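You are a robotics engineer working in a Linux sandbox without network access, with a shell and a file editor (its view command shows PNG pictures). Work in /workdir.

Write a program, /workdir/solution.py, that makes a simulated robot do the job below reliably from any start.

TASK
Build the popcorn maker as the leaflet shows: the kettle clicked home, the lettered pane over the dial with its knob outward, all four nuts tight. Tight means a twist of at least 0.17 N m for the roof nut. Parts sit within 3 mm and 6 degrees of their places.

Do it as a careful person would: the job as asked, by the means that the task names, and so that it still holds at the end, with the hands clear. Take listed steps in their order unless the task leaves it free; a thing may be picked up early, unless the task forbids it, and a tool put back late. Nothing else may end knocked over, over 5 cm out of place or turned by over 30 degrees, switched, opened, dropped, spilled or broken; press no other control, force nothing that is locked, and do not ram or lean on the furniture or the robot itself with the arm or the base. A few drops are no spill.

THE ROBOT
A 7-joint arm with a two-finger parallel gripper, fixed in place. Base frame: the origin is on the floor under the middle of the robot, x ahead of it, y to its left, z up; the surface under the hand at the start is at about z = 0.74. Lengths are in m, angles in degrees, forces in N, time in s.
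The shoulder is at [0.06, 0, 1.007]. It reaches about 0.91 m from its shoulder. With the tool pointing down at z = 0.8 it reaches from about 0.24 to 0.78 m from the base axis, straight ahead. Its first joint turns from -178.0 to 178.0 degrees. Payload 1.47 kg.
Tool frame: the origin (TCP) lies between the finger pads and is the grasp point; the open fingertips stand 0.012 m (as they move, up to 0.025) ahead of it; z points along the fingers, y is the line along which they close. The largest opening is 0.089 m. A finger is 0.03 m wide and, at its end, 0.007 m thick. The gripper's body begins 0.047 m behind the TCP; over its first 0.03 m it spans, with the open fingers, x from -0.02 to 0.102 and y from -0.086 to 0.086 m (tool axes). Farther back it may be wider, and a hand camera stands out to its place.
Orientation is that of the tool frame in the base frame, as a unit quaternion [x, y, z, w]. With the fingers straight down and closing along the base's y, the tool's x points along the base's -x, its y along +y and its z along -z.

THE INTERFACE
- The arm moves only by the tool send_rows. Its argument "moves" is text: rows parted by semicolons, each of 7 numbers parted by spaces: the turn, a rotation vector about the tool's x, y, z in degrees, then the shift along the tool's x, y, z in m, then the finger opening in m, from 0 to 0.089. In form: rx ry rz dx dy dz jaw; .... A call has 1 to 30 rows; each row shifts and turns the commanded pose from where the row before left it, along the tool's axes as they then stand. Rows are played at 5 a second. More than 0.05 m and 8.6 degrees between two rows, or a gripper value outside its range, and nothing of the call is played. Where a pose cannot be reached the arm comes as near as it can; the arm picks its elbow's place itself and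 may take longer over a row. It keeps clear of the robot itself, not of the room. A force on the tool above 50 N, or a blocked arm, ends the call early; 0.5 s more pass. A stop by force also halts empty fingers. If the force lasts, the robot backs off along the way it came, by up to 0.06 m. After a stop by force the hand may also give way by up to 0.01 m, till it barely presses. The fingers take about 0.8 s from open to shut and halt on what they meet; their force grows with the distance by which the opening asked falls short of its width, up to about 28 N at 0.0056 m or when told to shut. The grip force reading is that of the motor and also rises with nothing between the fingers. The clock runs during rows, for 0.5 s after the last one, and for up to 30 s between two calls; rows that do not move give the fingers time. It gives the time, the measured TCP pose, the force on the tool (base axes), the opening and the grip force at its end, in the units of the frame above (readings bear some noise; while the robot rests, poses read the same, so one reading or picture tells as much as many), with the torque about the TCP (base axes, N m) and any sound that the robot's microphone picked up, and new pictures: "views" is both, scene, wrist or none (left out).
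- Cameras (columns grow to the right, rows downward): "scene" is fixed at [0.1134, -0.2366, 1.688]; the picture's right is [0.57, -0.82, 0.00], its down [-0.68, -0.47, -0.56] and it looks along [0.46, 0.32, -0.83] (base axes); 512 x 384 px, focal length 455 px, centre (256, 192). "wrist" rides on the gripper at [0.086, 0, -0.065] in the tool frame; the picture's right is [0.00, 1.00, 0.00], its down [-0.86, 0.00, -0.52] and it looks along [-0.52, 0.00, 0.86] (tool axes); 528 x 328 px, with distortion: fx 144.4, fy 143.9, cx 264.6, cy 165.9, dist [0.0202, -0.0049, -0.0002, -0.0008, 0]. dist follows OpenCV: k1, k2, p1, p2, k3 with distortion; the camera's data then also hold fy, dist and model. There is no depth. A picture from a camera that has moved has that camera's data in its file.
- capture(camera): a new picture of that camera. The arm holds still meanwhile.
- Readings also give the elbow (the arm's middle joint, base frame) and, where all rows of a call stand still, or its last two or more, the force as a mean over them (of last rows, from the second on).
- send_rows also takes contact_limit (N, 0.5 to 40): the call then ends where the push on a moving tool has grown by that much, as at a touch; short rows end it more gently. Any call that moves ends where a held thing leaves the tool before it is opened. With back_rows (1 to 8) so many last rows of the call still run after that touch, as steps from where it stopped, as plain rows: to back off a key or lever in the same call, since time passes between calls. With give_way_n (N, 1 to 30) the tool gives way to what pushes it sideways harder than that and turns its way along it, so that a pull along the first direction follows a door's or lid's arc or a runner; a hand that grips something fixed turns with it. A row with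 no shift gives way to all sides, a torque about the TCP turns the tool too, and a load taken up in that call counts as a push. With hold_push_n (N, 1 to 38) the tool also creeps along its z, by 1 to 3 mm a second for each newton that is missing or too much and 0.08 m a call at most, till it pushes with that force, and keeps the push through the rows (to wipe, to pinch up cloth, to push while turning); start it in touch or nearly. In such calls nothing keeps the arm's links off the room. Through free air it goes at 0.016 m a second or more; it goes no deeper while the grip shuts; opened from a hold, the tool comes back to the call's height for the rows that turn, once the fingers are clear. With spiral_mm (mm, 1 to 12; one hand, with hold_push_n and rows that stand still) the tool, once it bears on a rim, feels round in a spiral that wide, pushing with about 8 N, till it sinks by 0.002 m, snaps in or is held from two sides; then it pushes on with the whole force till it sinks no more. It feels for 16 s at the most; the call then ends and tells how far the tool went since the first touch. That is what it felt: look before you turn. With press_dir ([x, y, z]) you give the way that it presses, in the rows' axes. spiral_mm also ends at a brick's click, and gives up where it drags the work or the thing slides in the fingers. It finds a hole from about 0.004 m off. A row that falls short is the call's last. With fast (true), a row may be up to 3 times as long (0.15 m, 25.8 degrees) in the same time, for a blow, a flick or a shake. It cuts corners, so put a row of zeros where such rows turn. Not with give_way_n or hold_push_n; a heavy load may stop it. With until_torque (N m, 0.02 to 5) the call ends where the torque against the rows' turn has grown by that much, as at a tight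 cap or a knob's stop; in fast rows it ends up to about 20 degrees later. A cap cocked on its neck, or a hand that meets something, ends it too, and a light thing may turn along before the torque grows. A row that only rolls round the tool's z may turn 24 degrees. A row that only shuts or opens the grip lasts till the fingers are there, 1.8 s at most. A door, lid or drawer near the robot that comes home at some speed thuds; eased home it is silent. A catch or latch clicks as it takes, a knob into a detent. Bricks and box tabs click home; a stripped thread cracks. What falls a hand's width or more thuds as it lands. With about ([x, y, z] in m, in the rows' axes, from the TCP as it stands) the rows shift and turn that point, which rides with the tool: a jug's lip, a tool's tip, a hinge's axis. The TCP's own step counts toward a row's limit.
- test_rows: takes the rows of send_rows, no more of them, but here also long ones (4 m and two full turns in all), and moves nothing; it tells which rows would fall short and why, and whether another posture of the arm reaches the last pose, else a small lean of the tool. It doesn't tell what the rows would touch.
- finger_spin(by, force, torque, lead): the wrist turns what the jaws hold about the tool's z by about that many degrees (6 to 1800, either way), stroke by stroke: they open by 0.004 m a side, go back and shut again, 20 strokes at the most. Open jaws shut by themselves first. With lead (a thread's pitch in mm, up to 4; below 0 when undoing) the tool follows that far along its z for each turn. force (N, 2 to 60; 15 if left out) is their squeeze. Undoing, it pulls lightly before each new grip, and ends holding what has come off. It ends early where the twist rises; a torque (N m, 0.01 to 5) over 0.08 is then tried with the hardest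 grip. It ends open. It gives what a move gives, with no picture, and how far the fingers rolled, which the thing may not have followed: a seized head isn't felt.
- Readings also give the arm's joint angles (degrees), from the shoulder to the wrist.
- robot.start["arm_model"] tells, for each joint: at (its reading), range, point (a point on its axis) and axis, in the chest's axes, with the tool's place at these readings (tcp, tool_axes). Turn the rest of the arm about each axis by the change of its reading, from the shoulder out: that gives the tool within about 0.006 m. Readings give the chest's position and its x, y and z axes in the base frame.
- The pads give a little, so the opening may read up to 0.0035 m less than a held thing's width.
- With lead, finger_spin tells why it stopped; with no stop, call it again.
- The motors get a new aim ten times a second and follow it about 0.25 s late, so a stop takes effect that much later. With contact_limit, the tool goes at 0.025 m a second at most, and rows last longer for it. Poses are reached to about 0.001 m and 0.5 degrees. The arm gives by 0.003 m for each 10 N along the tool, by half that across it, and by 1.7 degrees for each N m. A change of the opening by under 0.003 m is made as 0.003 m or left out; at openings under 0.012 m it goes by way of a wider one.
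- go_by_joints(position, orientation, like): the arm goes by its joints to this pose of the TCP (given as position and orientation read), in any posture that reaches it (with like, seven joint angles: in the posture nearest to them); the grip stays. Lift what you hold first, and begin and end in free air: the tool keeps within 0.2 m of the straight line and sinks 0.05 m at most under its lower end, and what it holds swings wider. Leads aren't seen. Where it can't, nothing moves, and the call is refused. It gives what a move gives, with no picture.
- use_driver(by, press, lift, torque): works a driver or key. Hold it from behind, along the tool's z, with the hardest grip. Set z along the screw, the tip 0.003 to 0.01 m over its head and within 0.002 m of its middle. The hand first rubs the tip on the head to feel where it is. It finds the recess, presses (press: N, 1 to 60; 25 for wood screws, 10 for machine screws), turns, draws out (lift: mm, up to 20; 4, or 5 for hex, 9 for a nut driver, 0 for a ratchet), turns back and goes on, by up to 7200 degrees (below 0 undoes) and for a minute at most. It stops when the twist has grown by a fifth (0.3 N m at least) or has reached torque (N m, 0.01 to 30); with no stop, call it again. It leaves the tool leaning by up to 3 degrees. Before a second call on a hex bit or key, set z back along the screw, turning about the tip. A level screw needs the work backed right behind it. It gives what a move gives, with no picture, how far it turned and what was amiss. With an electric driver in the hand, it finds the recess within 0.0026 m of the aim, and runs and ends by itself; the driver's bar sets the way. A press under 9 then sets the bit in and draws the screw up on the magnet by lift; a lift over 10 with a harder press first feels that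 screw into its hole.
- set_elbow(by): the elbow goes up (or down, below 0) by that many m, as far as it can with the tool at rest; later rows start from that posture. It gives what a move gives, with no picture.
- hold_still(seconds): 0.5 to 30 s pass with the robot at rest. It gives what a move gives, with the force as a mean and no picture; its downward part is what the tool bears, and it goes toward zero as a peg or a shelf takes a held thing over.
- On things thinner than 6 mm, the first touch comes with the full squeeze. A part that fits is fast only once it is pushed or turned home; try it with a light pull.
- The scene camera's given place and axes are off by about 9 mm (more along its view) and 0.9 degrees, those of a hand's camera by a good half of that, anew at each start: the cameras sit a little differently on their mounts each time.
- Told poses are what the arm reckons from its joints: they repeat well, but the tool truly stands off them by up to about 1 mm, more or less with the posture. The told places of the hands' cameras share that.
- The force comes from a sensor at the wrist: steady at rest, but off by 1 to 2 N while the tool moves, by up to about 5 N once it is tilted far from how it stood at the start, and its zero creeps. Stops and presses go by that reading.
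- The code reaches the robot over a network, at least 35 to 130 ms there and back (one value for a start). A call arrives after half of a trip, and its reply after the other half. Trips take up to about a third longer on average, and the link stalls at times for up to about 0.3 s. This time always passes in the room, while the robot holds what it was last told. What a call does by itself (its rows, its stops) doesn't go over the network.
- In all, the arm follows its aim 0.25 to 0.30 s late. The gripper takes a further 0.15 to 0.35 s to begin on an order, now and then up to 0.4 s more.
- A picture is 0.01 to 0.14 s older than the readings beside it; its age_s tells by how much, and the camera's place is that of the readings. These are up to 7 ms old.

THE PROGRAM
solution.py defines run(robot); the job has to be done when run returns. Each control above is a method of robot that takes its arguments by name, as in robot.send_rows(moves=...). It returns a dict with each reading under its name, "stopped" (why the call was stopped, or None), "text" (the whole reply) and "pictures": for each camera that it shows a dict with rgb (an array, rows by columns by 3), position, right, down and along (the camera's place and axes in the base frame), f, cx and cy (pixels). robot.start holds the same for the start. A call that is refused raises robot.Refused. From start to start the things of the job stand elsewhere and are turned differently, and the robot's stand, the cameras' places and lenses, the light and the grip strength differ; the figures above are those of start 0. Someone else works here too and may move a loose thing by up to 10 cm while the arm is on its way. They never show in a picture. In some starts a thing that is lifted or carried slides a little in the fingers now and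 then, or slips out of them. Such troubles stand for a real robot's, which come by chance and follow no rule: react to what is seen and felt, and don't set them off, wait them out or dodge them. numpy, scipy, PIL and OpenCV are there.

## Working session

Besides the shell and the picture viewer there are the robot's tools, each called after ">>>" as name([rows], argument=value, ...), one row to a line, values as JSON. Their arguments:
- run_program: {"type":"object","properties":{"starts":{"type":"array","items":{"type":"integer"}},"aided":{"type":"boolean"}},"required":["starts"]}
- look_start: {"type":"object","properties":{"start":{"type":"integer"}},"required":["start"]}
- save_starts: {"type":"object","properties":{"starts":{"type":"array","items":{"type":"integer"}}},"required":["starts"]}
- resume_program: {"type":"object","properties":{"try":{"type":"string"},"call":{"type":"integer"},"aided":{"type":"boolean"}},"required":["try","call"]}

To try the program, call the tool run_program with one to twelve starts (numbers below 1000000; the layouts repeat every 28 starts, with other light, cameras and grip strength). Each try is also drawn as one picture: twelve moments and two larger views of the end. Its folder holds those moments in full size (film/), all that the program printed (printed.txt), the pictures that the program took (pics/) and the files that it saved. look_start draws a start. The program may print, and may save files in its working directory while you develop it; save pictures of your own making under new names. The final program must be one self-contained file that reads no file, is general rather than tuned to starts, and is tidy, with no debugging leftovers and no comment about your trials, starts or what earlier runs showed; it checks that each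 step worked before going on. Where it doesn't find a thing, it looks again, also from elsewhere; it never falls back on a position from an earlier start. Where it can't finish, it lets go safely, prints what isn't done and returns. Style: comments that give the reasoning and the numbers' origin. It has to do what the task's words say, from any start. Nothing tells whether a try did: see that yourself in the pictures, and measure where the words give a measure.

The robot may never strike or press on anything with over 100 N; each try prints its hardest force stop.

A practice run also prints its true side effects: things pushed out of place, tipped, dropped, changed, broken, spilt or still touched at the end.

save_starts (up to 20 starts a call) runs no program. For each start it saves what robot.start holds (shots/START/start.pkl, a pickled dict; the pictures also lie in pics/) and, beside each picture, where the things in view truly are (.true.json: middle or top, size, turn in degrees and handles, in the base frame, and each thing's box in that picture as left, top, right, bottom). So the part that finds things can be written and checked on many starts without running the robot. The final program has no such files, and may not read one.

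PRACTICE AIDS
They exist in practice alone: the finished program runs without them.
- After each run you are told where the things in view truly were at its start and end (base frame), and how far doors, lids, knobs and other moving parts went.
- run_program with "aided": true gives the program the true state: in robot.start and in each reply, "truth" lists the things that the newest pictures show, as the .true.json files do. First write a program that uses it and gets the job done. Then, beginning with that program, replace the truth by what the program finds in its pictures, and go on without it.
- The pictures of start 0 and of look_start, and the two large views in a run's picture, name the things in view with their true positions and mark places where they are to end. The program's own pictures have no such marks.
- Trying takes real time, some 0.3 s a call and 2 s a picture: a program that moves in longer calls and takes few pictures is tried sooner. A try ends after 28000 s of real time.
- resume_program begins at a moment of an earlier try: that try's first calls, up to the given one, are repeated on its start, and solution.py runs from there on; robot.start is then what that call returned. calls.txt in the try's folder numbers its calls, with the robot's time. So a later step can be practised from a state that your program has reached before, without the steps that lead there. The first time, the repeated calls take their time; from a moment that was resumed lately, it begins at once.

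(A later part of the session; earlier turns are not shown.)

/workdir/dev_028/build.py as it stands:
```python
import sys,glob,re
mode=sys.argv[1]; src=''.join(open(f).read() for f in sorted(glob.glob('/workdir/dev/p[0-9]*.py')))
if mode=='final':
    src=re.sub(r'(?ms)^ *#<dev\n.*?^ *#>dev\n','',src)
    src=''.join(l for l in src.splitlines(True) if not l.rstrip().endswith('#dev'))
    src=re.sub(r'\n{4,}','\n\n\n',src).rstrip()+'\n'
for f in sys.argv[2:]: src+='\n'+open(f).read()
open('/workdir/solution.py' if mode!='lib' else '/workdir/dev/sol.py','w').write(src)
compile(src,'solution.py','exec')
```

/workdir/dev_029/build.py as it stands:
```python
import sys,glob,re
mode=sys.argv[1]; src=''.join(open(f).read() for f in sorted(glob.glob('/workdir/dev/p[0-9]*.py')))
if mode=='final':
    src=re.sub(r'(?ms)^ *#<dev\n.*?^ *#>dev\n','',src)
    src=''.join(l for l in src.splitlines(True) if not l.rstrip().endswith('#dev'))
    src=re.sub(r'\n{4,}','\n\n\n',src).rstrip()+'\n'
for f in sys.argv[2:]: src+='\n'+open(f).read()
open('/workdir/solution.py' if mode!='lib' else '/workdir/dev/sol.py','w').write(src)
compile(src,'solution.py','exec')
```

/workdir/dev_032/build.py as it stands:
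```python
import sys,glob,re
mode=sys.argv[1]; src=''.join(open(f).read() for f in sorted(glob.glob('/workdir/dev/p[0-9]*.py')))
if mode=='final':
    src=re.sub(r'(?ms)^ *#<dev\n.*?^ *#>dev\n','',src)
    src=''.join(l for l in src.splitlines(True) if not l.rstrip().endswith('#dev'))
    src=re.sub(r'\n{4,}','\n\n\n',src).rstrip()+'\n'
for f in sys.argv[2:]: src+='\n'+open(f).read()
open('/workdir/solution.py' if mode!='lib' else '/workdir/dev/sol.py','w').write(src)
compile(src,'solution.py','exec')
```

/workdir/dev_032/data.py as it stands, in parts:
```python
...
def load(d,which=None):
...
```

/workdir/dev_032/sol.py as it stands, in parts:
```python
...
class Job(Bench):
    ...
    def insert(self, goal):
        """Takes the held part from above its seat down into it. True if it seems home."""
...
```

```bash
cd /workdir; cat dev/p8_job.py
```

```text
# ---------------------------------------------------------------------------- the job

RODS = [quarter((ROD, ROD, 0)) for quarter in QUARTERS]

# The leaflet's steps, each with its seats in the base's frame, whose x axis points to the
# dial. The heights are those at which the parts rest when they are home.
STEPS = [(CATCHER, [Pose()]),
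         (KETTLE, [Pose(0.028 * Z)]),
         (STIRRER, [Pose(0.040 * Z)]),
         (LID, [Pose(0.070 * Z)]),
         (POST, [Pose(rod - 0.004 * Z) for rod in RODS]),
         (PANE, [upright(ROD * level(side), side - 90) for side in (90, 180, 270)]),
         (HATCH, [upright(ROD * X, -90)]),
         (ROOF, [Pose(POST_TOP * Z)]),
         (NUT, [Pose(rod + 0.125 * Z) for rod in RODS])]

# Places to try for a pane, along and across its slot, which takes it from about 1 mm off.
SEARCH = 0.001 * np.array([(0, 0), (1.2, 0), (-1.2, 0), (0, 1), (0, -1), (1.2, 1), (-1.2, -1),
                           (1.2, -1), (-1.2, 1), (2.5, 0), (-2.5, 0), (0, 2), (0, -2)])


class Job(Bench):
    """Builds the parts in, one after another."""

    def free_spots(self, part, site):
        """A few flat places within easy reach that have room for the hand round them."""
        spots = flat_grid((0.38, -0.45), (0.62, 0.45), 0.02).reshape(-1, 3)
        spots = spots[(np.abs(self.floor.beyond(spots)) > part.sort.radius + 0.012)
                      & (np.abs(np.hypot(*spots.T[:2]) - 0.52) < 0.1)
                      & (np.abs(spots[:, 1] - self.floor.pose.p[1]) < self.floor.HALF[1])
                      & (beside(site, spots) > 0.11)]
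        taken = self.obstacles(but=part)
        room = np.array([flat_distance(taken, spot).min() for spot in spots]) - part.sort.radius
        cost = flat_distance(spots, part.middle()) - 5 * np.minimum(room, 0.08)
        chosen = []
        for spot in spots[np.argsort(cost)]:
            if all(flat_distance(spot, other) > 0.06 for other in chosen):
                chosen.append(spot)
        return chosen[:8]

    def lying_goals(self, part, spots):
        """Ways to lay a part on its side so that it can then be stood up."""
        sort, others, goals = part.sort, self.obstacles(but=part), []
        spots = [spot for spot in spots if flat_distance(spot, part.middle()) > 0.03]
        ways = itertools.product(spots, (-120, -90, 90, 120), sort.righting)
        for spot, way, grip in ways:
            axes = turn((heading_of(spot) + way + 90) * Z)
            pose = self.floor.rest(sort, spot, axes @ turn(90 * X))
            if (flat_distance(others, spot).min() > sort.height / 2 + 0.015
                    and self.drawback(pose @ grip.tool, grip.width + 0.016, others, 0.05) < 4):
                goals.append(pose if part.pose.tilt < 150
                             else self.floor.rest(sort, spot, axes @ turn(105 * X)))
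        return goals

    def shift(self, part, site):
        """Stands a part on a free flat spot, or else lays it there turned. False if it cannot."""
        sort, spots = part.sort, self.free_spots(part, site)
        if part.pose.tilt > 150:  # it is round, so we are free to choose its yaw
            others = self.obstacles(but=part)
            part.pose = min((part.pose @ upright((0, 0, 0), yaw) for yaw in ROUND),
                            key=lambda pose: self.drawback(pose @ TIPPING_GRIP.tool, 0.041, others, 0.05))
        standing = [self.floor.rest(sort, spot, turn(yaw * Z)) for spot in spots for yaw in ROUND]
        options, ends = [(standing, sort.all_grips)], [part.pose]
        if part.pose.tilt > 30:
            options.append((self.lying_goals(part, spots), sort.all_grips))
            if sort is POST:  # its two ends are alike
                ends.append(part.pose @ Pose(sort.height * Z, turn(180 * X)))
        if sort is NUT:
            options.append(([self.floor.rest(sort, spot, turn(yaw * Z) @ part.pose.R)
                             for spot in spots for yaw in ROUND], snatching_grips(part)))
        for (goals, grips), pose in itertools.product(options, ends):
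            part.pose = pose
            choice = self.plan(part, goals, grips, 0.02)
            if choice:
                self.pick(part, choice[0])
                self.set_down(choice[1])
                self.release()
                return True
        return False

    def rake(self, part):
        """Pushes a part that the hand cannot get at to where it can, with a post as a rake."""
        arm, sort, post = self.arm, part.sort, self.seek(POST)
        others, beyond = self.obstacles(but=part), self.floor.beyond
        for way, heading in itertools.product((0.06, 0.10, 0.14, 0.18), ROUND):
            ahead = level(heading)
            track = part.middle() + np.outer(spread(-sort.radius - 0.022, way), ahead)
            there = part.pose + way * ahead
            # Nothing may be in the way, and the part cannot be pushed up onto the mat.
            if (min(flat_distance(others, spot).min() for spot in track) < sort.radius + 0.01
                    or beyond(part.middle()) > max(0, beyond(track[-1]) + 0.003)
                    or min(self.drawback(there @ grip.tool, grip.width + 0.016, others, 0.05)
                           for grip in sort.all_grips) > 2):
                continue
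            starts = [self.floor.rest(POST, track[0], turn((heading + yaw) * Z)) for yaw in SQUARE]
            grip, start = self.plan(post, starts, POST.grips, 0.02) or (None, None)
            if grip and self.drawback(start @ grip.tool + way * ahead, 0.024, others, 0.02) < 9:
                self.pick(post, grip)
                self.set_down(start)
                arm.go(arm.aim + (self.floor.height(track, 0.012).max() - start.p[2] + 0.003) * Z)
                arm.push(arm.aim + (way + 0.012) * ahead, step=0.005, contact_limit=4)
                arm.go(arm.aim + -0.005 * ahead)
                part.pose = there
                return self.put_away()
        raise Failed(f"the hand cannot get at the {sort.name}")

    def site(self, parts=()):
        """Where to build: so near that the hand can stand upright over every rod."""
        def spare(pose):
            axes = hand_axes(heading_of(pose.p))
            return min(wrist_state(Pose(pose(rod + 0.17 * Z), axes))[0] for rod in RODS)

        base = self.base
        inward = -level(heading_of(base.pose.p - SHOULDER))
        front, way = max(base.points(), key=lambda point: point @ inward), 0.0
        # The base stays on the mat, well within 0.05 m of where it stood, and short of `parts`.
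        while (spare(base.pose + way * inward) < 0.05 and way + self.drawn < 0.039
               and self.floor.beyond(front + way * inward) < -0.008
               and not any(self.in_the_way(part, base.pose + way * inward) for part in parts)):
            way += 0.004
        log('draw', way, spare(base.pose), spare(base.pose + way * inward))  #dev
        return base.pose + (way if way > 0.01 else 0) * inward

    def in_the_way(self, part, site):
        now, then = (beside(pose, part.points()).min() for pose in (self.base.pose, site))
        return then < min(0.012, now - 0.001)

    def prepare(self):
        """Clears the site, and slides the base there by its pedestal."""
        arm, base, site = self.arm, self.base, self.site()
        for part in self.parts[1:]:
            # Nuts come last, when the maker stands tall. Beside it the hand then needs 0.07 m,
            # and more for a nut that lies, which only a close look tells.
            gap = beside(site, part.middle())
            if not (self.in_the_way(part, site) or part.sort in SMALL and gap < 0.105):
                continue
            if not self.inspect(part):
                self.lost = True
                raise Failed(f"the {part.sort.name} is no longer where it was")
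            if self.in_the_way(part, site) or part.sort is NUT and (gap < 0.07 or part.pose.tilt > 4):
                self.shift(part, site)
        goal = self.site(self.parts[1:])
        way = goal.p - base.pose.p
        if not way.any():
            return
        choice = self.plan(base, [goal], BASE.grips, 0.02)
        if choice is None:
            raise Failed("the hand cannot get at the base")
        self.approach(base, choice[0])
        self.close_on(base, choice[0])
        self.drawn += np.linalg.norm(way)
        # Aiming a little higher takes weight off its feet, so that it slides and does not tip.
        arm.push(arm.aim + 0.005 * Z)
        arm.push(arm.aim + way, step=0.005)
        arm.push(arm.aim + -0.005 * Z)
        self.release()
        base.pose = goal
        self.measure_base(self.close_looks(base))

    def fetch(self, sort, vacant):
        """Picks up a part so that it can go into a vacant seat. Gives its pose in that seat."""
        seats = [seat @ upright((0, 0, 0), yaw) for seat in vacant for yaw in sort.yaws]
        passed = []  # parts that the hand cannot get at, perhaps until a neighbour is gone
        for _ in range(6):
            part = self.seek(sort, passed)
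            goals = [self.base.pose @ each for each in seats]
            # How a tipped part sits in the fingers is too uncertain for fitting it.
            steady = sort in PANES or part.pose.tilt < 4
            choice = steady and self.plan(part, goals, sort.grips, sort.stroke)
            if choice:
                self.pick(part, choice[0])
                return seats[goals.index(choice[1])]
            if sort not in PANES and self.shift(part, self.base.pose):
                continue
            if len(passed) + 1 < len(vacant):
                passed.append(part)
            elif sort is not POST and self.wanted(POST):
                self.rake(part)
            else:
                break
        raise Failed(f"the {sort.name} cannot be taken so that it fits")

    def line_up(self, seat):
        """Holds the part over the mouth of its seat, by a fresh look at both."""
        sort = self.held.sort
        hover = (sort.stroke + sort.slide) * Z
        self.travel(within_reach(self.base.pose @ seat @ self.hold.inverse() + hover), rest=1)
        _DEV['tag'] = 'hover ' + sort.name  #dev
        view = self.watch_held()
        if sort is not ROOF:  # the roof hides the deck
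            self.measure_base([view], 0.0005)
        tool = self.base.pose @ seat @ self.hold.inverse()
        if self.drawback(tool, self.grip.width + 0.004, self.obstacles(), sort.stroke) == np.inf:
            raise Failed(f"the {sort.name} has slid too far in the fingers")
        self.arm.go(within_reach(tool + hover))

    def enter(self, goal):
        """Brings the held part from above into the mouth of its seat, or onto its rim."""
        arm, stroke = self.arm, self.held.sort.stroke
        tool = goal @ self.hold.inverse() + stroke * Z
        if arm.push(tool + 0.004 * Z, step=0.004, contact_limit=3):
            arm.settle(tool + 0.004 * Z, point=self.hold.p, tries=4)
            return arm.push(arm.aim + -0.009 * Z, step=0.0015, contact_limit=2)
        return False

    def gauge(self, goal):
        """Feels how a pane has slid and turned in the fingers, by touching it on two rods."""
        arm, edge, clear = self.arm, [], self.held.sort.slide * Z
        for end in (-1, 1):
            tool = goal @ Pose((0.018 * end, 0, ROD_TOP)) @ self.hold.inverse()
            arm.go(within_reach(tool + clear))
            if all(arm.push(tool + z * Z, step=0.0015, contact_limit=2) for z in (0.015, -0.010)):
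                raise Failed(f"the {self.held.sort.name} misses the rods")
            edge.append((arm.tool @ self.hold).inverse()(goal((ROD * end, 0, ROD_TOP))))
            arm.go(arm.aim + 0.005 * Z, within_reach(tool + clear))
        (x, _, z), rise_of_middle = edge[1] - edge[0], np.mean(edge, 0)[2]
        swing = np.array([0, 0, 0, 0, -np.degrees(np.arctan(z / x)), 0])
        log('  gauge', round(rise_of_middle * 1e3, 1), round(swing[4], 2))  #dev
        self.hold = moved(self.hold @ Pose(rise_of_middle * Z), swing,
                          Pose(self.grip.pads, self.hold.R))

    def enter_slot(self, goal, mouth):
        """Finds the slot for the held pane, `mouth` above its goal, by touching lightly.

        Pressing and feeling round would not do: a push on one corner turns it in the fingers.
        """
        arm, up = self.arm, goal.R[:, 2]
        for along, across in SEARCH:
            arm.go(arm.aim + 0.003 * up)
            arm.settle(goal @ Pose((along, across, mouth + 0.003)) @ self.hold.inverse(),
                       point=self.hold.p, tries=4)
            arm.push(arm.aim + -0.011 * up, step=0.001, contact_limit=2)
            if self.above(goal) < mouth - 0.0025:
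                log('  entered', along, across)  #dev
                return True
        return False

    def wiggle(self):
        """Presses lightly and turns the part to and fro, for its corners to find their way."""
        tool, axis = self.arm.aim, Pose((self.arm.aim @ self.hold).p)
        poses = [moved(tool, np.array([0, 0, 0, 0, 0, yaw]), axis)
                 for yaw in (1, 2, 3, 2, 1, 0, -1, -2, -3, -2, -1, 0)]
        self.arm.play(poses, hold_push_n=3, press_dir=(-tool.R[2]).tolist())

    def lower(self, goal):
        """Pushes the held part down, gently, feeling round if it sticks. True if it seems home."""
        arm, sort = self.arm, self.held.sort
        # A long part that stops a little short may only have slid, and cannot fall from there.
        slack = sort.slide if sort.stroke > 0.1 else 0.0025
        remedies = [lambda: self.feel(3, spiral=3), self.wiggle, lambda: self.feel(3, spiral=5)]
        for _ in range(12):
            left = self.above(goal)
            log('  above', round(left * 1e3, 1), 'side', np.round(((arm.tool @ self.hold).p - goal.p)[:2] * 1e3, 1))  #dev
            arm.push(arm.aim + -(left + 0.003) * Z, step=0.004 if left > 0.02 else 0.002,
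                     contact_limit=5)
            stuck = self.above(goal) > left - 0.002
            if stuck and self.above(goal) > slack:
                self.watch_held()
            if self.above(goal) < (slack if stuck else 0.0025):
                log('  home', round(self.above(goal) * 1e3, 1), 'side', np.round(((arm.tool @ self.hold).p - goal.p)[:2] * 1e3, 1))  #dev
                return True
            if stuck:
                if sort in PANES or not remedies:
                    break
                remedies.pop(0)()
        return False

    def insert(self, goal):
        """Takes the held part from above its seat down into it. True if it seems home."""
        sort = self.held.sort
        if sort in PANES:
            self.gauge(goal)
            self.arm.go(goal @ self.hold.inverse() + (ROD_TOP + 0.005) * Z)
            self.arm.push(self.arm.aim + -0.010 * Z, contact_limit=2)
            return self.enter_slot(goal, POST_TOP) and self.lower(goal)
        entered = self.enter(goal)
        if sort is NUT:
            return self.screw_down(goal)
        if not entered and self.above(goal) > max(0.0025, sort.stroke - 0.006):
            self.feel(3, spiral=3)
        return self.lower(goal)

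    def lift_out(self, goal):
        rest = self.held.sort.stroke + 0.015 - self.above(goal)
        if rest > 0 and not self.arm.push(self.arm.aim + rest * Z, step=0.004, contact_limit=10):
            raise Failed(f"the {self.held.sort.name} is stuck")

    def excess(self, part):
        """How far a part stands above where it is thought to be, felt with the shut fingers."""
        # On the pin in the kettle, on the catcher's wall, and else on top. One fingertip does
        # it, so that nothing wedges between the two; at a post their edge passes by the rod.
        spots = {KETTLE: 0.036 * Z, CATCHER: self.grip.spot + 0.008 * Z}
        felt = self.touch(part.pose(spots.get(part.sort, part.sort.height * Z)),
                          0.021 * X if part.sort is POST else 0.0035 * Y)
        if felt is None:
            self.lost = True
            raise Failed(f"the {part.sort.name} is not in its place")
        return felt

    def click(self):
        """Presses the kettle, which the shut fingers touch, until it is heard to snap home."""
        for force in (24, 32):  # its catch takes about 20 N
            if "snap" not in self.arm.sounds:
                self.feel(force)
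        return "snap" in self.arm.sounds

    def screw_down(self, goal):
        """Spins the held nut, which rests on its rod, until it is tight."""
        arm = self.arm
        log('  nut rests', round(self.above(goal) * 1e3, 1))  #dev
        self.feel(3, spiral=3)  # else it may fall off the rod when the fingers first open
        log('  nut rests', round(self.above(goal) * 1e3, 1))  #dev
        # On its thread a nut rests 0.006 m above its seat, and on the rod's end 0.008 m.
        if not 0.002 < self.above(goal) < (0.009 if "two sides" in str(arm.stopped) else 0.0072):
            return False
        arm.loaded = False  # the fingers let go between strokes
        # It takes about six turns, and a call ends after two and a half. The pitch is 1 mm.
        # The twist asked is half as much again as the 0.17 N m needed.
        for _ in range(5):
            arm.call("finger_spin", by=1440, lead=1.0, torque=0.25, force=15)
            if arm.stopped:
                break
        if "on nothing" in str(arm.stopped):
            self.lost = True
            raise Failed("a nut fell off its rod")
        if "torque asked" not in str(arm.stopped):
            self.unscrew()
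        return True

    def unscrew(self):
        """Takes off a nut that has not taken the thread, or has seized on its way."""
        arm = self.arm
        for _ in range(4):
            arm.loaded = False
            arm.call("finger_spin", by=-1440, lead=-1.0, torque=0.5, force=15)
            # The call ends with the fingers open, unless they hold what has come off.
            arm.loaded = 0.001 < arm.gap < self.grip.width + 0.002
            if arm.loaded:
                break
        raise Failed("a nut does not screw down")

    def build_in(self, sort, vacant):
        """Puts one part into one of the vacant seats, and strikes that off the list."""
        seat = self.fetch(sort, vacant)
        part, arm, inside = self.held, self.arm, False
        for _ in range(3):
            if not inside:
                self.line_up(seat)
            goal = self.base.pose @ seat
            arm.sounds.clear()
            if not (self.lower(goal) if inside else self.insert(goal)):
                self.lift_out(goal)
                inside = False
                continue
            self.release()
            part.pose = goal + (part.pose(self.grip.spot) - goal(self.grip.spot)) * (1, 1, 0)
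            excess = self.excess(part)
            home = excess < 0.004 and self.click() if sort is KETTLE else excess < 0.002
            arm.go(arm.aim + 0.02 * Z, step=0.01)
            if home:
                if sort is not KETTLE:  # which was felt before its click
                    arm.correct_heights(-np.clip(excess, -0.002, 0.002) / 2)
                part.pose, part.built = goal, True
                vacant.remove(min(vacant, key=lambda each: flat_distance(each.p, seat.p)))
                return
            part.pose = part.pose + excess * Z
            arm.grip(self.grip.width + 0.006)
            self.close_on(part, self.grip)
            inside = sort.stroke > 0.1
            if sort is NUT:
                self.unscrew()
            elif inside:
                self.wiggle()
            else:
                self.lift_out(goal)
        raise Failed(f"the {sort.name} does not go home")

    def put_away(self):
        """Sets the held part down where it is safe: a pane in a rack, others on a free spot."""
        arm, part = self.arm, self.held
        arm.push(self.above_all(arm.aim), step=0.005, contact_limit=10)
        self.watch_held()
        if part.sort in PANES:
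            full = [each.rack for each in self.parts
                    if each.sort in PANES and not each.built and each is not part]
            racks = [each for each in self.parts if each.sort is RACK and each not in full]
            # Leaning toward the robot, as the slot allows, it comes within reach more easily.
            goals = [rack.pose @ quarter @ Pose(R=turn(lean * X))
                     for rack in racks for quarter in QUARTERS[::2] for lean in (0, -4, 4)]
        else:
            goals = [self.floor.rest(part.sort, spot, turn(yaw * Z))
                     for spot in self.free_spots(part, self.base.pose) for yaw in ROUND]
        others = self.obstacles()
        goal = min(goals, key=lambda goal: self.drawback(goal @ self.hold.inverse(),
                                                         self.grip.width + 0.006, others, 0.03))
        if part.sort not in PANES:
            self.set_down(goal)
            return self.release()
        self.travel(goal @ self.hold.inverse() + (RACK.height + part.sort.slide) * Z)
        if not self.enter_slot(goal, RACK.height):
            raise Failed(f"the {part.sort.name} does not go into a rack")
        arm.push(goal @ self.hold.inverse(), contact_limit=3)
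        self.release()
        part.rack = racks[goals.index(goal) // 6]

    def let_go(self):
        """Frees the hand and takes it up clear."""
        arm = self.arm
        if self.held and self.held is not self.base and arm.loaded and arm.gap > 0.001:
            try:
                self.put_away()
            except Failed:
                # Whatever is below, it is better set on that than dropped.
                arm.loaded, self.lost = False, True
                arm.push(arm.aim.at_height(TABLE + 0.03), step=0.005, contact_limit=3)
        self.held, arm.loaded = None, False
        arm.grip(min(OPEN, arm.gap + 0.008))
        arm.push(arm.aim + 0.03 * Z, step=0.005, contact_limit=10)
        self.withdraw()

    def attempt(self, step, *arguments):
        """Tries a step a few times, looking afresh after each mishap."""
        for again in range(5):
            try:
                if again:
                    self.let_go()
                if self.lost or again > 1:
                    self.survey()
                step(*arguments)
                return True
            except (Failed, self.arm.robot.Refused) as mishap:
                print(f"Mishap: {mishap}.")
                log('MISHAP', mishap)  #dev
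        return False


def run(robot):
    job = Job(robot)
    left = [(sort, list(seats)) for sort, seats in STEPS]
    left = job.restore(left)  #dev
    if job.attempt(job.prepare):
        job.checkpoint(left)  #dev
        while left and job.attempt(job.build_in, *left[0]):
            left = [(sort, vacant) for sort, vacant in left if vacant]
            job.checkpoint(left)  #dev
    try:
        job.let_go()
    except (Failed, robot.Refused) as mishap:
        print(f"The hand may not be clear: {mishap}.")
    if left:
        print("Not built in: " + ", ".join(f"{len(seats)} {sort.name}" for sort, seats in left) + ".")
    else:
        print("The popcorn maker is built.")
#<dev
import pickle as _pk, glob as _gl, traceback as _tb
_SORTS = {s.name: s for s in (BASE, CATCHER, KETTLE, STIRRER, LID, POST, RACK, PANE, HATCH, ROOF, NUT)}
def _checkpoint(s, left):
    k = 17 - sum(len(v) for _, v in left); log('=== done', k, left and left[0][0].name); P = lambda p: (p.p, p.R)
    _pk.dump(dict(k=k, left=[(q.name, [P(x) for x in v]) for q, v in left], t=s.arm.reply['time'], tcp=s.arm.tool.p, mount=s.mount, aim=P(s.arm.aim), jaw=s.arm.jaw, call=_DEV['call'], floor=P(s.floor.pose), leaflet=s.fixtures, sag=s.arm.sag, surveys=s.surveys,
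        parts=[(p.sort.name, P(p.pose), p.built, s.parts.index(p.rack) if hasattr(p, 'rack') and p.rack in s.parts else None) for p in s.parts]), open(f"ck_{k:02d}_c{_DEV['call']}.pkl", 'wb'))
def _restore(s, left):
    if s.arm.reply['time'] < 1: return left
    for f in sorted(_gl.glob('/workdir/runs/*/ck_*.pkl'))[::-1]:
        d = _pk.load(open(f, 'rb'))
        if 'floor' in d and abs(d['t'] - s.arm.reply['time']) < 0.3 and np.allclose(d['tcp'], s.arm.tool.p + d.get('sag', 0) * Z, atol=3e-4):
            s.arm.correct_heights(d.get('sag', 0))
            s.mount, s.arm.aim, s.arm.jaw, _DEV['call'], s.fixtures, s.surveys, s.drawn = d['mount'], Pose(*d['aim']), d['jaw'], d['call'], d['leaflet'], d['surveys'], 1
            s.lost = False; s.floor = Floor.__new__(Floor); s.floor.pose = Pose(*d['floor'])
            s.parts = [Part(_SORTS[n], Pose(*p)) for n, p, _, _ in d['parts']]
            for part, (_, _, built, rack) in zip(s.parts, d['parts']):
                part.built = built
                if rack is not None: part.rack = s.parts[rack]
            s.base = s.parts[0]; return [(_SORTS[n], [Pose(*x) for x in v]) for n, v in d['left']]
    raise Exception('no checkpoint')
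Job.checkpoint, Job.restore, _run = _checkpoint, _restore, run
def run(robot):
    try: _run(robot)
    except Exception: log(_tb.format_exc()); print(_tb.format_exc()[-200:])
#>dev
```

```bash
cd /workdir; grep -l "slipped out" runs/*/log.txt | while read f; do echo "== $f"; grep -B3 "MISHAP a part slipped" $f | grep -E "left the tool|plan |held|grip " | cut -c1-150 | grep -E "left the tool"; done; cat dev/stage2.py; cat dev/data.py; ls runs | tail -40 | tr '\n' ' '
```

```text
== runs/021_start118/log.txt
== runs/025_start112/log.txt
== runs/025_start114/log.txt
== runs/026_start114/log.txt
== runs/026_start118/log.txt
== runs/026_start124/log.txt
== runs/027_start153/log.txt
== runs/029_start209/log.txt
== runs/029_start211/log.txt
== runs/029_start218/log.txt
== runs/030_start112/log.txt
== runs/032_start224/log.txt
== runs/032_start228/log.txt
== runs/032_start235/log.txt


def run(robot):
    try:
        job = Job(robot); job.attempt(job.survey); arm = job.arm
        rng = np.random.default_rng(int(abs(robot.start['position'][0]) * 1e5))
        seats = {PANE: list(STEPS[5][1]), HATCH: list(STEPS[6][1])}
        for k in range(3):
            sort = HATCH if k == 2 and rng.random() < 0.5 else PANE
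            try:
                seat = job.fetch(sort, seats[sort][k % len(seats[sort]):])
                part = job.held
                target = within_reach(job.base.pose @ seat @ job.hold.inverse() + (sort.stroke + sort.slide) * Z)
                up, down = [arm.aim] + job.climb(arm.aim), job.climb(target)[::-1] + [target]
                across = [within_reach(job.kept_in(job.above_all(t))) for t in between(up[-1], down[0], 0.045)]
                poses = []
                for t in up[1:] + across[:-1] + down: poses += between(poses[-1] if poses else arm.aim, t, 0.045)
                n = int(rng.uniform(0, min(len(poses) - 2, 15)))
                rows = []
                for i, pose in enumerate(poses[:30]):
                    m = arm.aim.inverse() @ pose; arm.aim = pose
                    rows.append(" ".join(f"{v:.5f}" for v in (*rotvec(m.R), *m.p, 0 if i < n else 0.012)))
                arm._read(robot.send_rows(moves="; ".join(rows))); arm._resync(); arm.jaw = 0.012
                log('DROP', sort.name, n, len(poses), poses[n], arm.stopped, arm.reply.get('heard'))
                job.held = None; arm.loaded = False; job.parts.remove(part); job.withdraw()
                r = robot.capture(camera="scene"); _DEV['pic'] += 1
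                log('TRUTH', [t for t in r.get('truth', []) if 'pane' in t['name']])
            except Failed as e:
                log('STAGE', e); job.let_go()
        job.start_afresh(); job.overview()
    except Exception: log(_tb.format_exc()); print(_tb.format_exc()[-200:])
import sys,glob,json,os; sys.path.insert(0,'/workdir/dev')
from sol import *
from sol import _DEV
_DEV['on']=False
def load(d,which=None):
    d=glob.glob(f'/workdir/runs/{d}*')[0] if not d.startswith('/') else d
    fs=sorted(glob.glob(d+'/pics/*wrist.png'))[1:]; meta=[json.loads(l) for l in open(d+'/pics.txt')]
    out=[]
    for k,(f,m) in enumerate(zip(fs,meta)):
        if which is not None and k+1 not in which: continue
        p=json.load(open(f[:-4]+'.json')); p['rgb']=cv2.imread(f)[...,::-1]
        v=View(p,np.array(m['tcp']),m['gap'],np.array(m['mount'])); v.number=m['n']; v.meta=m; out.append(v)
    return out
def truth(start):
    seen=[]
    for c in ['scene','wrist']:
        for t in json.load(open(f'/workdir/shots/{start%28}/pics/000_{c}.true.json'))['things']:
            if not any(s['name']==t['name'] and s['centre']==t['centre'] for s in seen): seen.append(t)
    return seen
def true_base(start):
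    t=[t for t in truth(start) if 'base' in t['name']][0]; p=upright([*t['centre'][:2],.798],t['yaw']-90); return p+-0.004*p.R[:,0]
def fix_mount(views,base):
    m=np.zeros(6)
    for n,re in((64,(10,8,6,4,3)),(None,(2,1.5,1.2))):
        E=placed(base_outline(None)[:n],base)
        x,q=fit_edges(lambda x,f:[(v.mount_at(m+x),E) for v in views],[.01,.01,.01,1,1,1],re); m=m+x
    for v in views: v.mount_at(m)
    return m,q
def montage(n=6,f='/workdir/tmp/a.png'):
    ims=_DEV.pop('ims'); n=min(n,len(ims))
    while len(ims)%n: ims.append(np.zeros_like(ims[0]))
    cv2.imwrite(f,np.vstack([np.hstack(ims[i:i+n]) for i in range(0,len(ims),n)]))
S17=[112,114,116,117,118,119,121,123,125,128,132,138]
028_start147 028_start159 028_start168 028_start185 029_start199 029_start202 029_start203 029_start204 029_start206 029_start209 029_start210 029_start211 029_start214 029_start215 029_start218 029_start223 030_start112 030_start114 030_start116 030_start124 031_start112 031_start114 031_start116 031_start117 031_start118 031_start119 031_start124 031_start125 032_start224 032_start225 032_start226 032_start227 032_start228 032_start229 032_start230 032_start231 032_start232 032_start233 032_start234 032_start235 
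```

```bash
cd /workdir; for f in runs/031_*; do echo $f; python3 - $f <<'E'
import sys,json
L=[json.loads(l) for l in open(sys.argv[1]+'/pics.txt')]
print(len(L),[ (l['n'],l['tag']) for l in L[-9:]][:2])
seen={}
for l in L[-8:]:
    for t in l['truth'] or []:
        seen[(t['name'],tuple(round(x,2) for x in t['centre']))]=t
for k,t in seen.items():
    if any(w in k[0] for w in ('pane','hatch','base','maker')): print('  ',{a:b for a,b in t.items() if a not in('box',)})
E
done 2>&1 | cut -c1-220 | head -60
```

```text
runs/031_start112
42 [(36, 'close side pane'), (38, 'survey')]
   {'name': 'popcorn maker base', 'centre': [0.664, 0.09, 0.839], 'size': [0.164, 0.172, 0.183], 'yaw': -90.0, 'tilt': 0, 'foot_top_z': [0.748, 0.931]}
   {'name': 'side pane', 'centre': [0.557, -0.054, 0.764], 'size': [0.117, 0.003, 0.119], 'yaw': -126.0, 'tilt': 105, 'foot_top_z': [0.747, 0.782]}
   {'name': 'side pane', 'centre': [0.677, -0.024, 0.799], 'size': [0.117, 0.003, 0.119], 'yaw': -28.0, 'tilt': 91, 'foot_top_z': [0.796, 0.802]}
   {'name': 'side pane', 'centre': [0.596, -0.23, 0.807], 'size': [0.117, 0.003, 0.119], 'yaw': -90.0, 'tilt': 2, 'foot_top_z': [0.748, 0.867]}
   {'name': 'hatch pane', 'centre': [0.522, -0.238, 0.815], 'size': [0.117, 0.015, 0.119], 'yaw': -91.0, 'tilt': 11, 'foot_top_z': [0.747, 0.884]}
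   {'name': 'popcorn maker roof', 'centre': [0.645, 0.481, 0.767], 'size': [0.164, 0.164, 0.038], 'yaw': -6.0, 'tilt': 0, 'foot_top_z': [0.748, 0.786]}
runs/031_start114
48 [(42, 'close post'), (43, 'survey')]
   {'name': 'popcorn maker base', 'centre': [0.664, -0.06, 0.839], 'size': [0.164, 0.172, 0.183], 'yaw': -90.0, 'tilt': 0, 'foot_top_z': [0.748, 0.931]}
   {'name': 'side pane', 'centre': [0.726, -0.38, 0.807], 'size': [0.117, 0.003, 0.119], 'yaw': -90.0, 'tilt': 2, 'foot_top_z': [0.748, 0.867]}
   {'name': 'side pane', 'centre': [0.672, -0.14, 0.8], 'size': [0.117, 0.003, 0.119], 'yaw': -75.0, 'tilt': 88, 'foot_top_z': [0.791, 0.809]}
   {'name': 'side pane', 'centre': [0.627, -0.367, 0.765], 'size': [0.117, 0.003, 0.119], 'yaw': -89.0, 'tilt': 90, 'foot_top_z': [0.764, 0.767]}
   {'name': 'hatch pane', 'centre': [0.525, -0.38, 0.807], 'size': [0.117, 0.015, 0.119], 'yaw': -90.0, 'tilt': 3, 'foot_top_z': [0.747, 0.867]}
   {'name': 'popcorn maker roof', 'centre': [0.663, 0.31, 0.767], 'size': [0.164, 0.164, 0.038], 'yaw': -103.0, 'tilt': 0, 'foot_top_z': [0.748, 0.786]}
runs/031_start116
42 [(36, 'close lettered pane'), (38, 'survey')]
   {'name': 'popcorn maker base', 'centre': [0.664, 0.04, 0.839], 'size': [0.164, 0.172, 0.183], 'yaw': -90.0, 'tilt': 0, 'foot_top_z': [0.748, 0.931]}
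   {'name': 'side pane', 'centre': [0.662, -0.245, 0.765], 'size': [0.117, 0.003, 0.119], 'yaw': -90.0, 'tilt': 90, 'foot_top_z': [0.764, 0.767]}
   {'name': 'side pane', 'centre': [0.657, -0.08, 0.78], 'size': [0.117, 0.003, 0.119], 'yaw': -7.0, 'tilt': 62, 'foot_top_z': [0.747, 0.812]}
   {'name': 'side pane', 'centre': [0.594, -0.281, 0.807], 'size': [0.117, 0.003, 0.119], 'yaw': -90.0, 'tilt': 5, 'foot_top_z': [0.748, 0.867]}
   {'name': 'hatch pane', 'centre': [0.524, -0.28, 0.807], 'size': [0.117, 0.015, 0.119], 'yaw': -90.0, 'tilt': 3, 'foot_top_z': [0.747, 0.867]}
   {'name': 'popcorn maker roof', 'centre': [0.668, 0.375, 0.767], 'size': [0.164, 0.164, 0.038], 'yaw': -90.0, 'tilt': 0, 'foot_top_z': [0.748, 0.786]}
runs/031_start117
42 [(36, 'close side pane'), (38, 'survey')]
   {'name': 'popcorn maker base', 'centre': [0.644, 0.042, 0.839], 'size': [0.164, 0.172, 0.183], 'yaw': -90.0, 'tilt': 0, 'foot_top_z': [0.748, 0.931]}
   {'name': 'side pane', 'centre': [0.582, -0.05, 0.804], 'size': [0.117, 0.003, 0.119], 'yaw': 50.0, 'tilt': 90, 'foot_top_z': [0.748, 0.861]}
   {'name': 'side pane', 'centre': [0.644, 0.143, 0.793], 'size': [0.117, 0.003, 0.119], 'yaw': 5.0, 'tilt': 110, 'foot_top_z': [0.769, 0.816]}
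   {'name': 'side pane', 'centre': [0.583, -0.279, 0.807], 'size': [0.117, 0.003, 0.119], 'yaw': -90.0, 'tilt': 5, 'foot_top_z': [0.748, 0.867]}
   {'name': 'hatch pane', 'centre': [0.555, -0.205, 0.804], 'size': [0.117, 0.015, 0.119], 'yaw': -93.0, 'tilt': 26, 'foot_top_z': [0.748, 0.861]}
   {'name': 'popcorn maker roof', 'centre': [0.646, 0.377, 0.767], 'size': [0.164, 0.164, 0.038], 'yaw': -90.0, 'tilt': 0, 'foot_top_z': [0.748, 0.786]}
runs/031_start118
48 [(41, 'close post'), (42, 'survey')]
   {'name': 'popcorn maker base', 'centre': [0.664, -0.06, 0.839], 'size': [0.164, 0.172, 0.183], 'yaw': -90.0, 'tilt': 0, 'foot_top_z': [0.748, 0.931]}
   {'name': 'side pane', 'centre': [0.726, -0.38, 0.807], 'size': [0.117, 0.003, 0.119], 'yaw': -90.0, 'tilt': 2, 'foot_top_z': [0.748, 0.867]}
   {'name': 'side pane', 'centre': [0.6, -0.34, 0.807], 'size': [0.117, 0.003, 0.119], 'yaw': -90.0, 'tilt': 9, 'foot_top_z': [0.748, 0.866]}
   {'name': 'side pane', 'centre': [0.593, -0.38, 0.807], 'size': [0.117, 0.003, 0.119], 'yaw': -90.0, 'tilt': 5, 'foot_top_z': [0.748, 0.867]}
   {'name': 'hatch pane', 'centre': [0.524, -0.38, 0.807], 'size': [0.117, 0.015, 0.119], 'yaw': -90.0, 'tilt': 3, 'foot_top_z': [0.747, 0.867]}
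   {'name': 'popcorn maker roof', 'centre': [0.668, 0.275, 0.767], 'size': [0.164, 0.164, 0.038], 'yaw': -90.0, 'tilt': 0, 'foot_top_z': [0.748, 0.786]}
runs/031_start119
42 [(36, 'close side pane'), (38, 'survey')]
   {'name': 'popcorn maker base', 'centre': [0.593, 0.11, 0.839], 'size': [0.164, 0.172, 0.183], 'yaw': -96.0, 'tilt': 0, 'foot_top_z': [0.748, 0.931]}
   {'name': 'side pane', 'centre': [0.684, -0.079, 0.8], 'size': [0.117, 0.003, 0.119], 'yaw': -34.0, 'tilt': 40, 'foot_top_z': [0.747, 0.853]}
   {'name': 'side pane', 'centre': [0.629, -0.061, 0.794], 'size': [0.117, 0.003, 0.119], 'yaw': 40.0, 'tilt': 90, 'foot_top_z': [0.748, 0.84]}
   {'name': 'side pane', 'centre': [0.596, -0.18, 0.807], 'size': [0.117, 0.003, 0.119], 'yaw': -90.0, 'tilt': 2, 'foot_top_z': [0.748, 0.867]}
   {'name': 'hatch pane', 'centre': [0.523, -0.181, 0.807], 'size': [0.117, 0.015, 0.119], 'yaw': -90.0, 'tilt': 5, 'foot_top_z': [0.747, 0.867]}
   {'name': 'popcorn maker roof', 'centre': [0.639, 0.522, 0.767], 'size': [0.164, 0.164, 0.038], 'yaw': 173.0, 'tilt': 0, 'foot_top_z': [0.748, 0.786]}
runs/031_start124
42 [(36, 'close side pane'), (38, 'survey')]
   {'name': 'popcorn maker base', 'centre': [0.664, 0.058, 0.839], 'size': [0.164, 0.172, 0.183], 'yaw': -90.0, 'tilt': 0, 'foot_top_z': [0.748, 0.931]}
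   {'name': 'side pane', 'centre': [0.655, -0.098, 0.755], 'size': [0.117, 0.003, 0.119], 'yaw': -15.0, 'tilt': 85, 'foot_top_z': [0.748, 0.762]}
   {'name': 'side pane', 'centre': [0.687, -0.081, 0.775], 'size': [0.117, 0.003, 0.119], 'yaw': -82.0, 'tilt': 92, 'foot_top_z': [0.748, 0.802]}
   {'name': 'side pane', 'centre': [0.598, -0.263, 0.807], 'size': [0.117, 0.003, 0.119], 'yaw': -90.0, 'tilt': 2, 'foot_top_z': [0.748, 0.867]}
   {'name': 'hatch pane', 'centre': [0.543, -0.088, 0.756], 'size': [0.117, 0.015, 0.119], 'yaw': 25.0, 'tilt': 92, 'foot_top_z': [0.737, 0.774]}
   {'name': 'popcorn maker roof', 'centre': [0.676, 0.446, 0.767], 'size': [0.164, 0.164, 0.038], 'yaw': -175.0, 'tilt': 0, 'foot_top_z': [0.748, 0.786]}
runs/031_start125
39 [(33, 'close side pane'), (34, 'survey')]
   {'name': 'popcorn maker base', 'centre': [0.664, 0.04, 0.839], 'size': [0.164, 0.172, 0.183], 'yaw': -90.0, 'tilt': 0, 'foot_top_z': [0.748, 0.931]}
   {'name': 'side pane', 'centre': [0.777, -0.243, 0.757], 'size': [0.117, 0.003, 0.119], 'yaw': -124.0, 'tilt': 99, 'foot_top_z': [0.74, 0.775]}
```

```bash
cd /workdir; for f in $(grep -l "slipped out" runs/*/log.txt); do echo "== $f"; grep -B8 "MISHAP a part slipped" $f | grep -E "\] plan |  rows|slipped" | cut -c1-170 | tail -9; done 2>&1 | sed 's/  */ /g' | head -90
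```

```text
== runs/021_start118/log.txt
[170s c92 p27] plan kettle <0.7013 -0.1867 0.7480 yaw 0.0 tilt 0.0> 0.0000 (<0.7013 -0.1867 0.7976 yaw -45.0 tilt 180.0>, <0.6279 -0.0559 0.8758 yaw -0.6 tilt 180.0>)
[183s c102 p30] rows 15 {} off [ 73.1 -130.3 -28.1] <0.7011 -0.1862 0.8694 yaw -45.0 tilt 179.7> gap 0.0000 F [-0.1 -0.1 -0.1] | stopped in row 2: the held thing left
[183s c102 p30] MISHAP a part slipped out of the fingers
== runs/025_start112/log.txt
[105s c55 p21] plan catcher <0.6393 0.2866 0.7480 yaw 15.5 tilt 0.0> 0.7200 (<0.6667 0.2439 0.7805 yaw 15.5 tilt 180.0>, <0.6394 0.0327 0.8299 yaw 0.1 tilt 180.0>)
[120s c65 p23] rows 14 {} off [ 27.3 210.2 78.4] <0.6669 0.2429 0.9572 yaw 15.2 tilt 180.0> gap 0.0000 F [-0.3 0.1 -0.6] | stopped in row 5: the held thing left the t
[120s c65 p23] MISHAP a part slipped out of the fingers
== runs/025_start114/log.txt
[456s c253 p58] plan post <0.5219 0.1849 0.7480 yaw 0.2 tilt 0.0> 1.0000 (<0.5188 0.1849 0.8747 yaw 0.2 tilt 168.0>, <0.6930 -0.1211 0.9214 yaw -0.4 tilt 168.0>)
[470s c262 p60] rows 15 {} off [-110.9 195.8 3.9] <0.5824 0.0747 1.0819 yaw 0.5 tilt 168.2> gap 0.0000 F [ 0.2 0.4 -0.3] | stopped in row 8: the held thing left th
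[470s c262 p60] MISHAP a part slipped out of the fingers
== runs/026_start114/log.txt
[952s c513 p101] plan roof <0.6625 0.3094 0.7480 yaw 76.8 tilt 0.0> 0.0000 (<0.6625 0.3094 0.7970 yaw 46.8 tilt 180.0>, <0.6270 -0.0555 0.9680 yaw -29.9 tilt 180.0>)
[965s c521 p103] rows 5 {} off [ 0.2 -0.1 0.1] <0.6630 0.3097 0.8270 yaw 46.8 tilt 179.7> gap 0.0000 F [0.6 0.2 0.2] | stopped in row 5: the held thing left the tool; 
[965s c521 p103] MISHAP a part slipped out of the fingers
[1083s c585 p118] plan nut <0.4675 -0.1596 0.7400 yaw -0.0 tilt 0.0> 0.4500 (<0.4675 -0.1596 0.7739 yaw -15.0 tilt 180.0>, <0.6919 0.0095 0.9579 yaw 0.1 tilt 180.0>)
[1102s c596 p120] rows 15 {} off [-106.8 -81.2 33.8] <0.5844 -0.0717 1.0207 yaw -6.9 tilt 179.8> gap 0.0000 F [0.5 0.4 0.2] | stopped in row 10: the held thing left 
[1102s c596 p120] MISHAP a part slipped out of the fingers
== runs/026_start118/log.txt
[257s c126 p43] plan kettle <0.7012 -0.1861 0.7480 yaw -0.0 tilt 0.0> 0.0000 (<0.7012 -0.1861 0.7976 yaw -45.0 tilt 180.0>, <0.6283 -0.0562 0.8763 yaw -0.1 tilt 180.0>)
[270s c134 p45] rows 5 {} off [-0.2 -0.3 0. ] <0.7010 -0.1861 0.8276 yaw -45.0 tilt 179.7> gap 0.0428 F [ 0.4 -0.6 0.2] | stopped in row 5: the held thing left the to
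[270s c134 p45] MISHAP a part slipped out of the fingers
[502s c262 p74] plan post <0.5230 0.3250 0.7480 yaw -0.3 tilt 0.0> 0.0100 (<0.5230 0.3250 0.8750 yaw -0.3 tilt 180.0>, <0.5632 0.0096 0.9217 yaw 0.0 tilt 180.0>)
[516s c273 p76] rows 15 {} off [-39.7 315.6 -25.8] <0.5232 0.3252 1.0539 yaw 0.2 tilt 179.7> gap 0.0000 F [ 0.6 -0.5 0. ] | stopped in row 5: the held thing left the t
[516s c273 p76] MISHAP a part slipped out of the fingers
== runs/026_start124/log.txt
[420s c221 p61] plan lid <0.5889 -0.1488 0.7480 yaw 0.0 tilt 0.0> 1.0700 (<0.5889 -0.1488 0.7855 yaw -60.0 tilt 180.0>, <0.6305 0.0547 0.9055 yaw -14.7 tilt 180.0>)
[432s c229 p63] rows 5 {} off [ 1. 0.2 -2.8] <0.5901 -0.1493 0.8128 yaw -60.3 tilt 179.7> gap 0.0000 F [-0.4 0.4 -0.2] | stopped in row 5: the held thing left the to
[432s c229 p63] MISHAP a part slipped out of the fingers
== runs/027_start153/log.txt
[159s c87 p28] plan kettle <0.7278 -0.1126 0.7480 yaw 0.0 tilt 0.0> 0.0000 (<0.7278 -0.1126 0.7976 yaw -15.0 tilt 180.0>, <0.6272 0.0384 0.8755 yaw 0.0 tilt 180.0>)
[175s c96 p30] rows 13 {} off [ 82.8 -142.2 98.3] <0.7100 -0.1038 1.0039 yaw -14.6 tilt 179.9> gap 0.0000 F [-0.1 0.1 -0.4] | stopped in row 6: the held thing left 
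[175s c96 p30] MISHAP a part slipped out of the fingers
[897s c525 p99] plan nut <0.4684 0.2205 0.7524 yaw -95.7 tilt 90.0> 6.2700 (<0.4395 0.2234 0.7705 yaw 174.3 tilt 141.0>, <0.5026 0.3148 0.7770 yaw -15.0 tilt 129.0>)
[923s c537 p101] rows 30 {} off [ -7. -10.4 1.5] <0.4920 0.3011 1.0170 yaw 24.9 tilt 131.2> gap 0.0000 F [-0.5 -0.5 -0.7] | stopped in row 28: the held thing left th
[923s c537 p101] MISHAP a part slipped out of the fingers
== runs/029_start209/log.txt
[622s c333 p89] plan post <0.5228 0.2855 0.7480 yaw 0.8 tilt 0.0> 1.0200 (<0.5197 0.2854 0.8747 yaw 0.8 tilt 168.0>, <0.6890 -0.0272 0.9201 yaw 0.6 tilt 168.0>)
[637s c342 p91] rows 15 {} off [-50.3 91.6 5.9] <0.6390 0.0644 1.0827 yaw 0.7 tilt 167.9> gap 0.0000 F [ 0. -0.2 -0.4] | stopped in row 11: the held thing left the 
[637s c342 p91] MISHAP a part slipped out of the fingers
[1127s c613 p134] plan roof <0.6476 0.3840 0.7480 yaw 86.9 tilt 0.0> 1.0000 (<0.6435 0.3831 0.7986 yaw 11.9 tilt 168.0>, <0.6233 0.0362 0.9679 yaw 15.6 tilt 168.0>)
[1140s c622 p136] rows 15 {} off [ 19.7 346.1 -34. ] <0.6436 0.3825 0.9674 yaw 11.9 tilt 167.9> gap 0.0000 F [-0.1 -0.1 -1.3] | stopped in row 4: the held thing left th
[1140s c622 p136] MISHAP a part slipped out of the fingers
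== runs/029_start211/log.txt
[656s c371 p79] plan side pane <0.6636 -0.2793 0.7480 yaw 90.5 tilt 4.9> 0.6300 (<0.6542 -0.2794 0.8581 yaw -89.5 tilt 175.1>, <0.6262 0.1035 0.9081 yaw 0.6 tilt 180.0>)
[671s c379 p79] rows 19 {} off [ 6.5 -111.8 7. ] <0.6329 -0.0083 1.0823 yaw -25.7 tilt 178.4> gap 0.0000 F [-0.2 -0.5 -0.1] | stopped in row 14: the held thing lef
[671s c379 p79] MISHAP a part slipped out of the fingers
== runs/029_start218/log.txt
[925s c547 p100] plan roof <0.6690 0.3740 0.7480 yaw 88.9 tilt 0.0> 1.0000 (<0.6650 0.3730 0.7986 yaw 13.9 tilt 168.0>, <0.6246 0.0369 0.9678 yaw 14.0 tilt 168.0>)
[939s c556 p102] rows 15 {} off [ 21.6 183.5 5.8] <0.6467 0.2205 1.0059 yaw 14.0 tilt 167.7> gap 0.0000 F [ 0.3 0.5 -0.5] | stopped in row 9: the held thing left the
[939s c556 p102] MISHAP a part slipped out of the fingers
== runs/030_start112/log.txt
[1065s c490 p165] plan nut <0.4399 -0.2902 0.7580 yaw -30.0 tilt 180.0> inf None
[1065s c490 p165] plan nut <0.4399 -0.2902 0.7580 yaw -30.0 tilt 180.0> 6.2200 (<0.4347 -0.2993 0.7704 yaw -120.0 tilt 155.0>, <0.3905 -0.2555 0.7700 yaw -125.4 tilt 130.
[1076s c498 p167] rows 5 {} off [ 0.3 0.1 -0.3] <0.4353 -0.2988 0.8002 yaw -120.1 tilt 155.0> gap 0.0000 F [-0.7 0.3 0.9] | stopped in row 5: the held thing left the
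[1076s c498 p167] MISHAP a part slipped out of the fingers
== runs/032_start224/log.txt
[979s c547 p101] plan nut <0.4638 0.0090 0.7400 yaw 0.0 tilt 0.0> 0.4500 (<0.4638 0.0090 0.7739 yaw -30.0 tilt 180.0>, <0.5623 0.1479 0.9569 yaw 15.0 tilt 180.0>)
[996s c556 p103] rows 14 {} off [-17.7 -26. 34.6] <0.5449 0.1220 1.0190 yaw 6.7 tilt 179.8> gap 0.0000 F [0. 0.2 0.3] | stopped in row 11: the held thing left the to
[996s c556 p103] MISHAP a part slipped out of the fingers
== runs/032_start228/log.txt
[752s c428 p84] plan side pane <0.5994 -0.2805 0.7480 yaw 90.2 tilt 4.0> 0.5000 (<0.6071 -0.2804 0.8582 yaw -89.8 tilt 176.0>, <0.6305 0.1017 0.9085 yaw -0.2 tilt 180.0>)
[766s c435 p84] rows 19 {} off [ -13.4 -175.1 7.3] <0.6170 -0.0734 1.0826 yaw -41.4 tilt 178.2> gap 0.0000 F [0.2 0.2 0.1] | stopped in row 12: the held thing left t
[766s c435 p84] MISHAP a part slipped out of the fingers
== runs/032_start235/log.txt
[392s c227 p58] plan post <0.5226 0.3747 0.7480 yaw 0.5 tilt 0.0> 0.0200 (<0.5226 0.3747 0.8750 yaw 0.5 tilt 180.0>, <0.5621 0.0552 0.9210 yaw -0.0 tilt 180.0>)
[406s c236 p60] rows 15 {} off [ 0.4 -0.6 0.5] <0.5626 0.0546 1.0783 yaw -0.2 tilt 179.8> gap 0.0000 F [-0.1 -0.4 -0.2] | stopped in row 15: the held thing left the to
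[406s c236 p60] MISHAP a part slipped out of the fingers
[722s c414 p107] plan post <0.3745 0.3314 0.7500 yaw 5.2 tilt 90.0> 5.1700 (<0.3847 0.2181 0.7714 yaw -84.8 tilt 141.0>, <0.4345 0.3493 0.8537 yaw 75.0 tilt 129.0>)
[743s c426 p109] rows 30 {} off [ -49.3 -127.3 -142.1] <0.3846 0.2201 0.8120 yaw -84.4 tilt 141.2> gap 0.0000 F [-0.2 0.6 0.4] | stopped in row 1: the held thing left
[743s c426 p109] MISHAP a part slipped out of the fingers
```

```bash
cd /workdir; python3 dev/build.py lib; cat > tmp/v1.py <<'E'
import sys; sys.path.insert(0,'dev')
from data import *
ims=[]
for run in ['031_start124','031_start117','031_start116']:
    V=load(run); V=[v for v in V if v.meta['tag']=='survey'][-8:]
    ims.append(np.hstack([v.rgb[:290,60:470][...,::-1].astype(np.uint8) for v in (V[2],V[3],V[5])]))
cv2.imwrite('tmp/a.png',cv2.resize(np.vstack(ims),None,fx=1.25,fy=1.25,interpolation=cv2.INTER_CUBIC))
E
python3 tmp/v1.py
```

```text
(no output)
```

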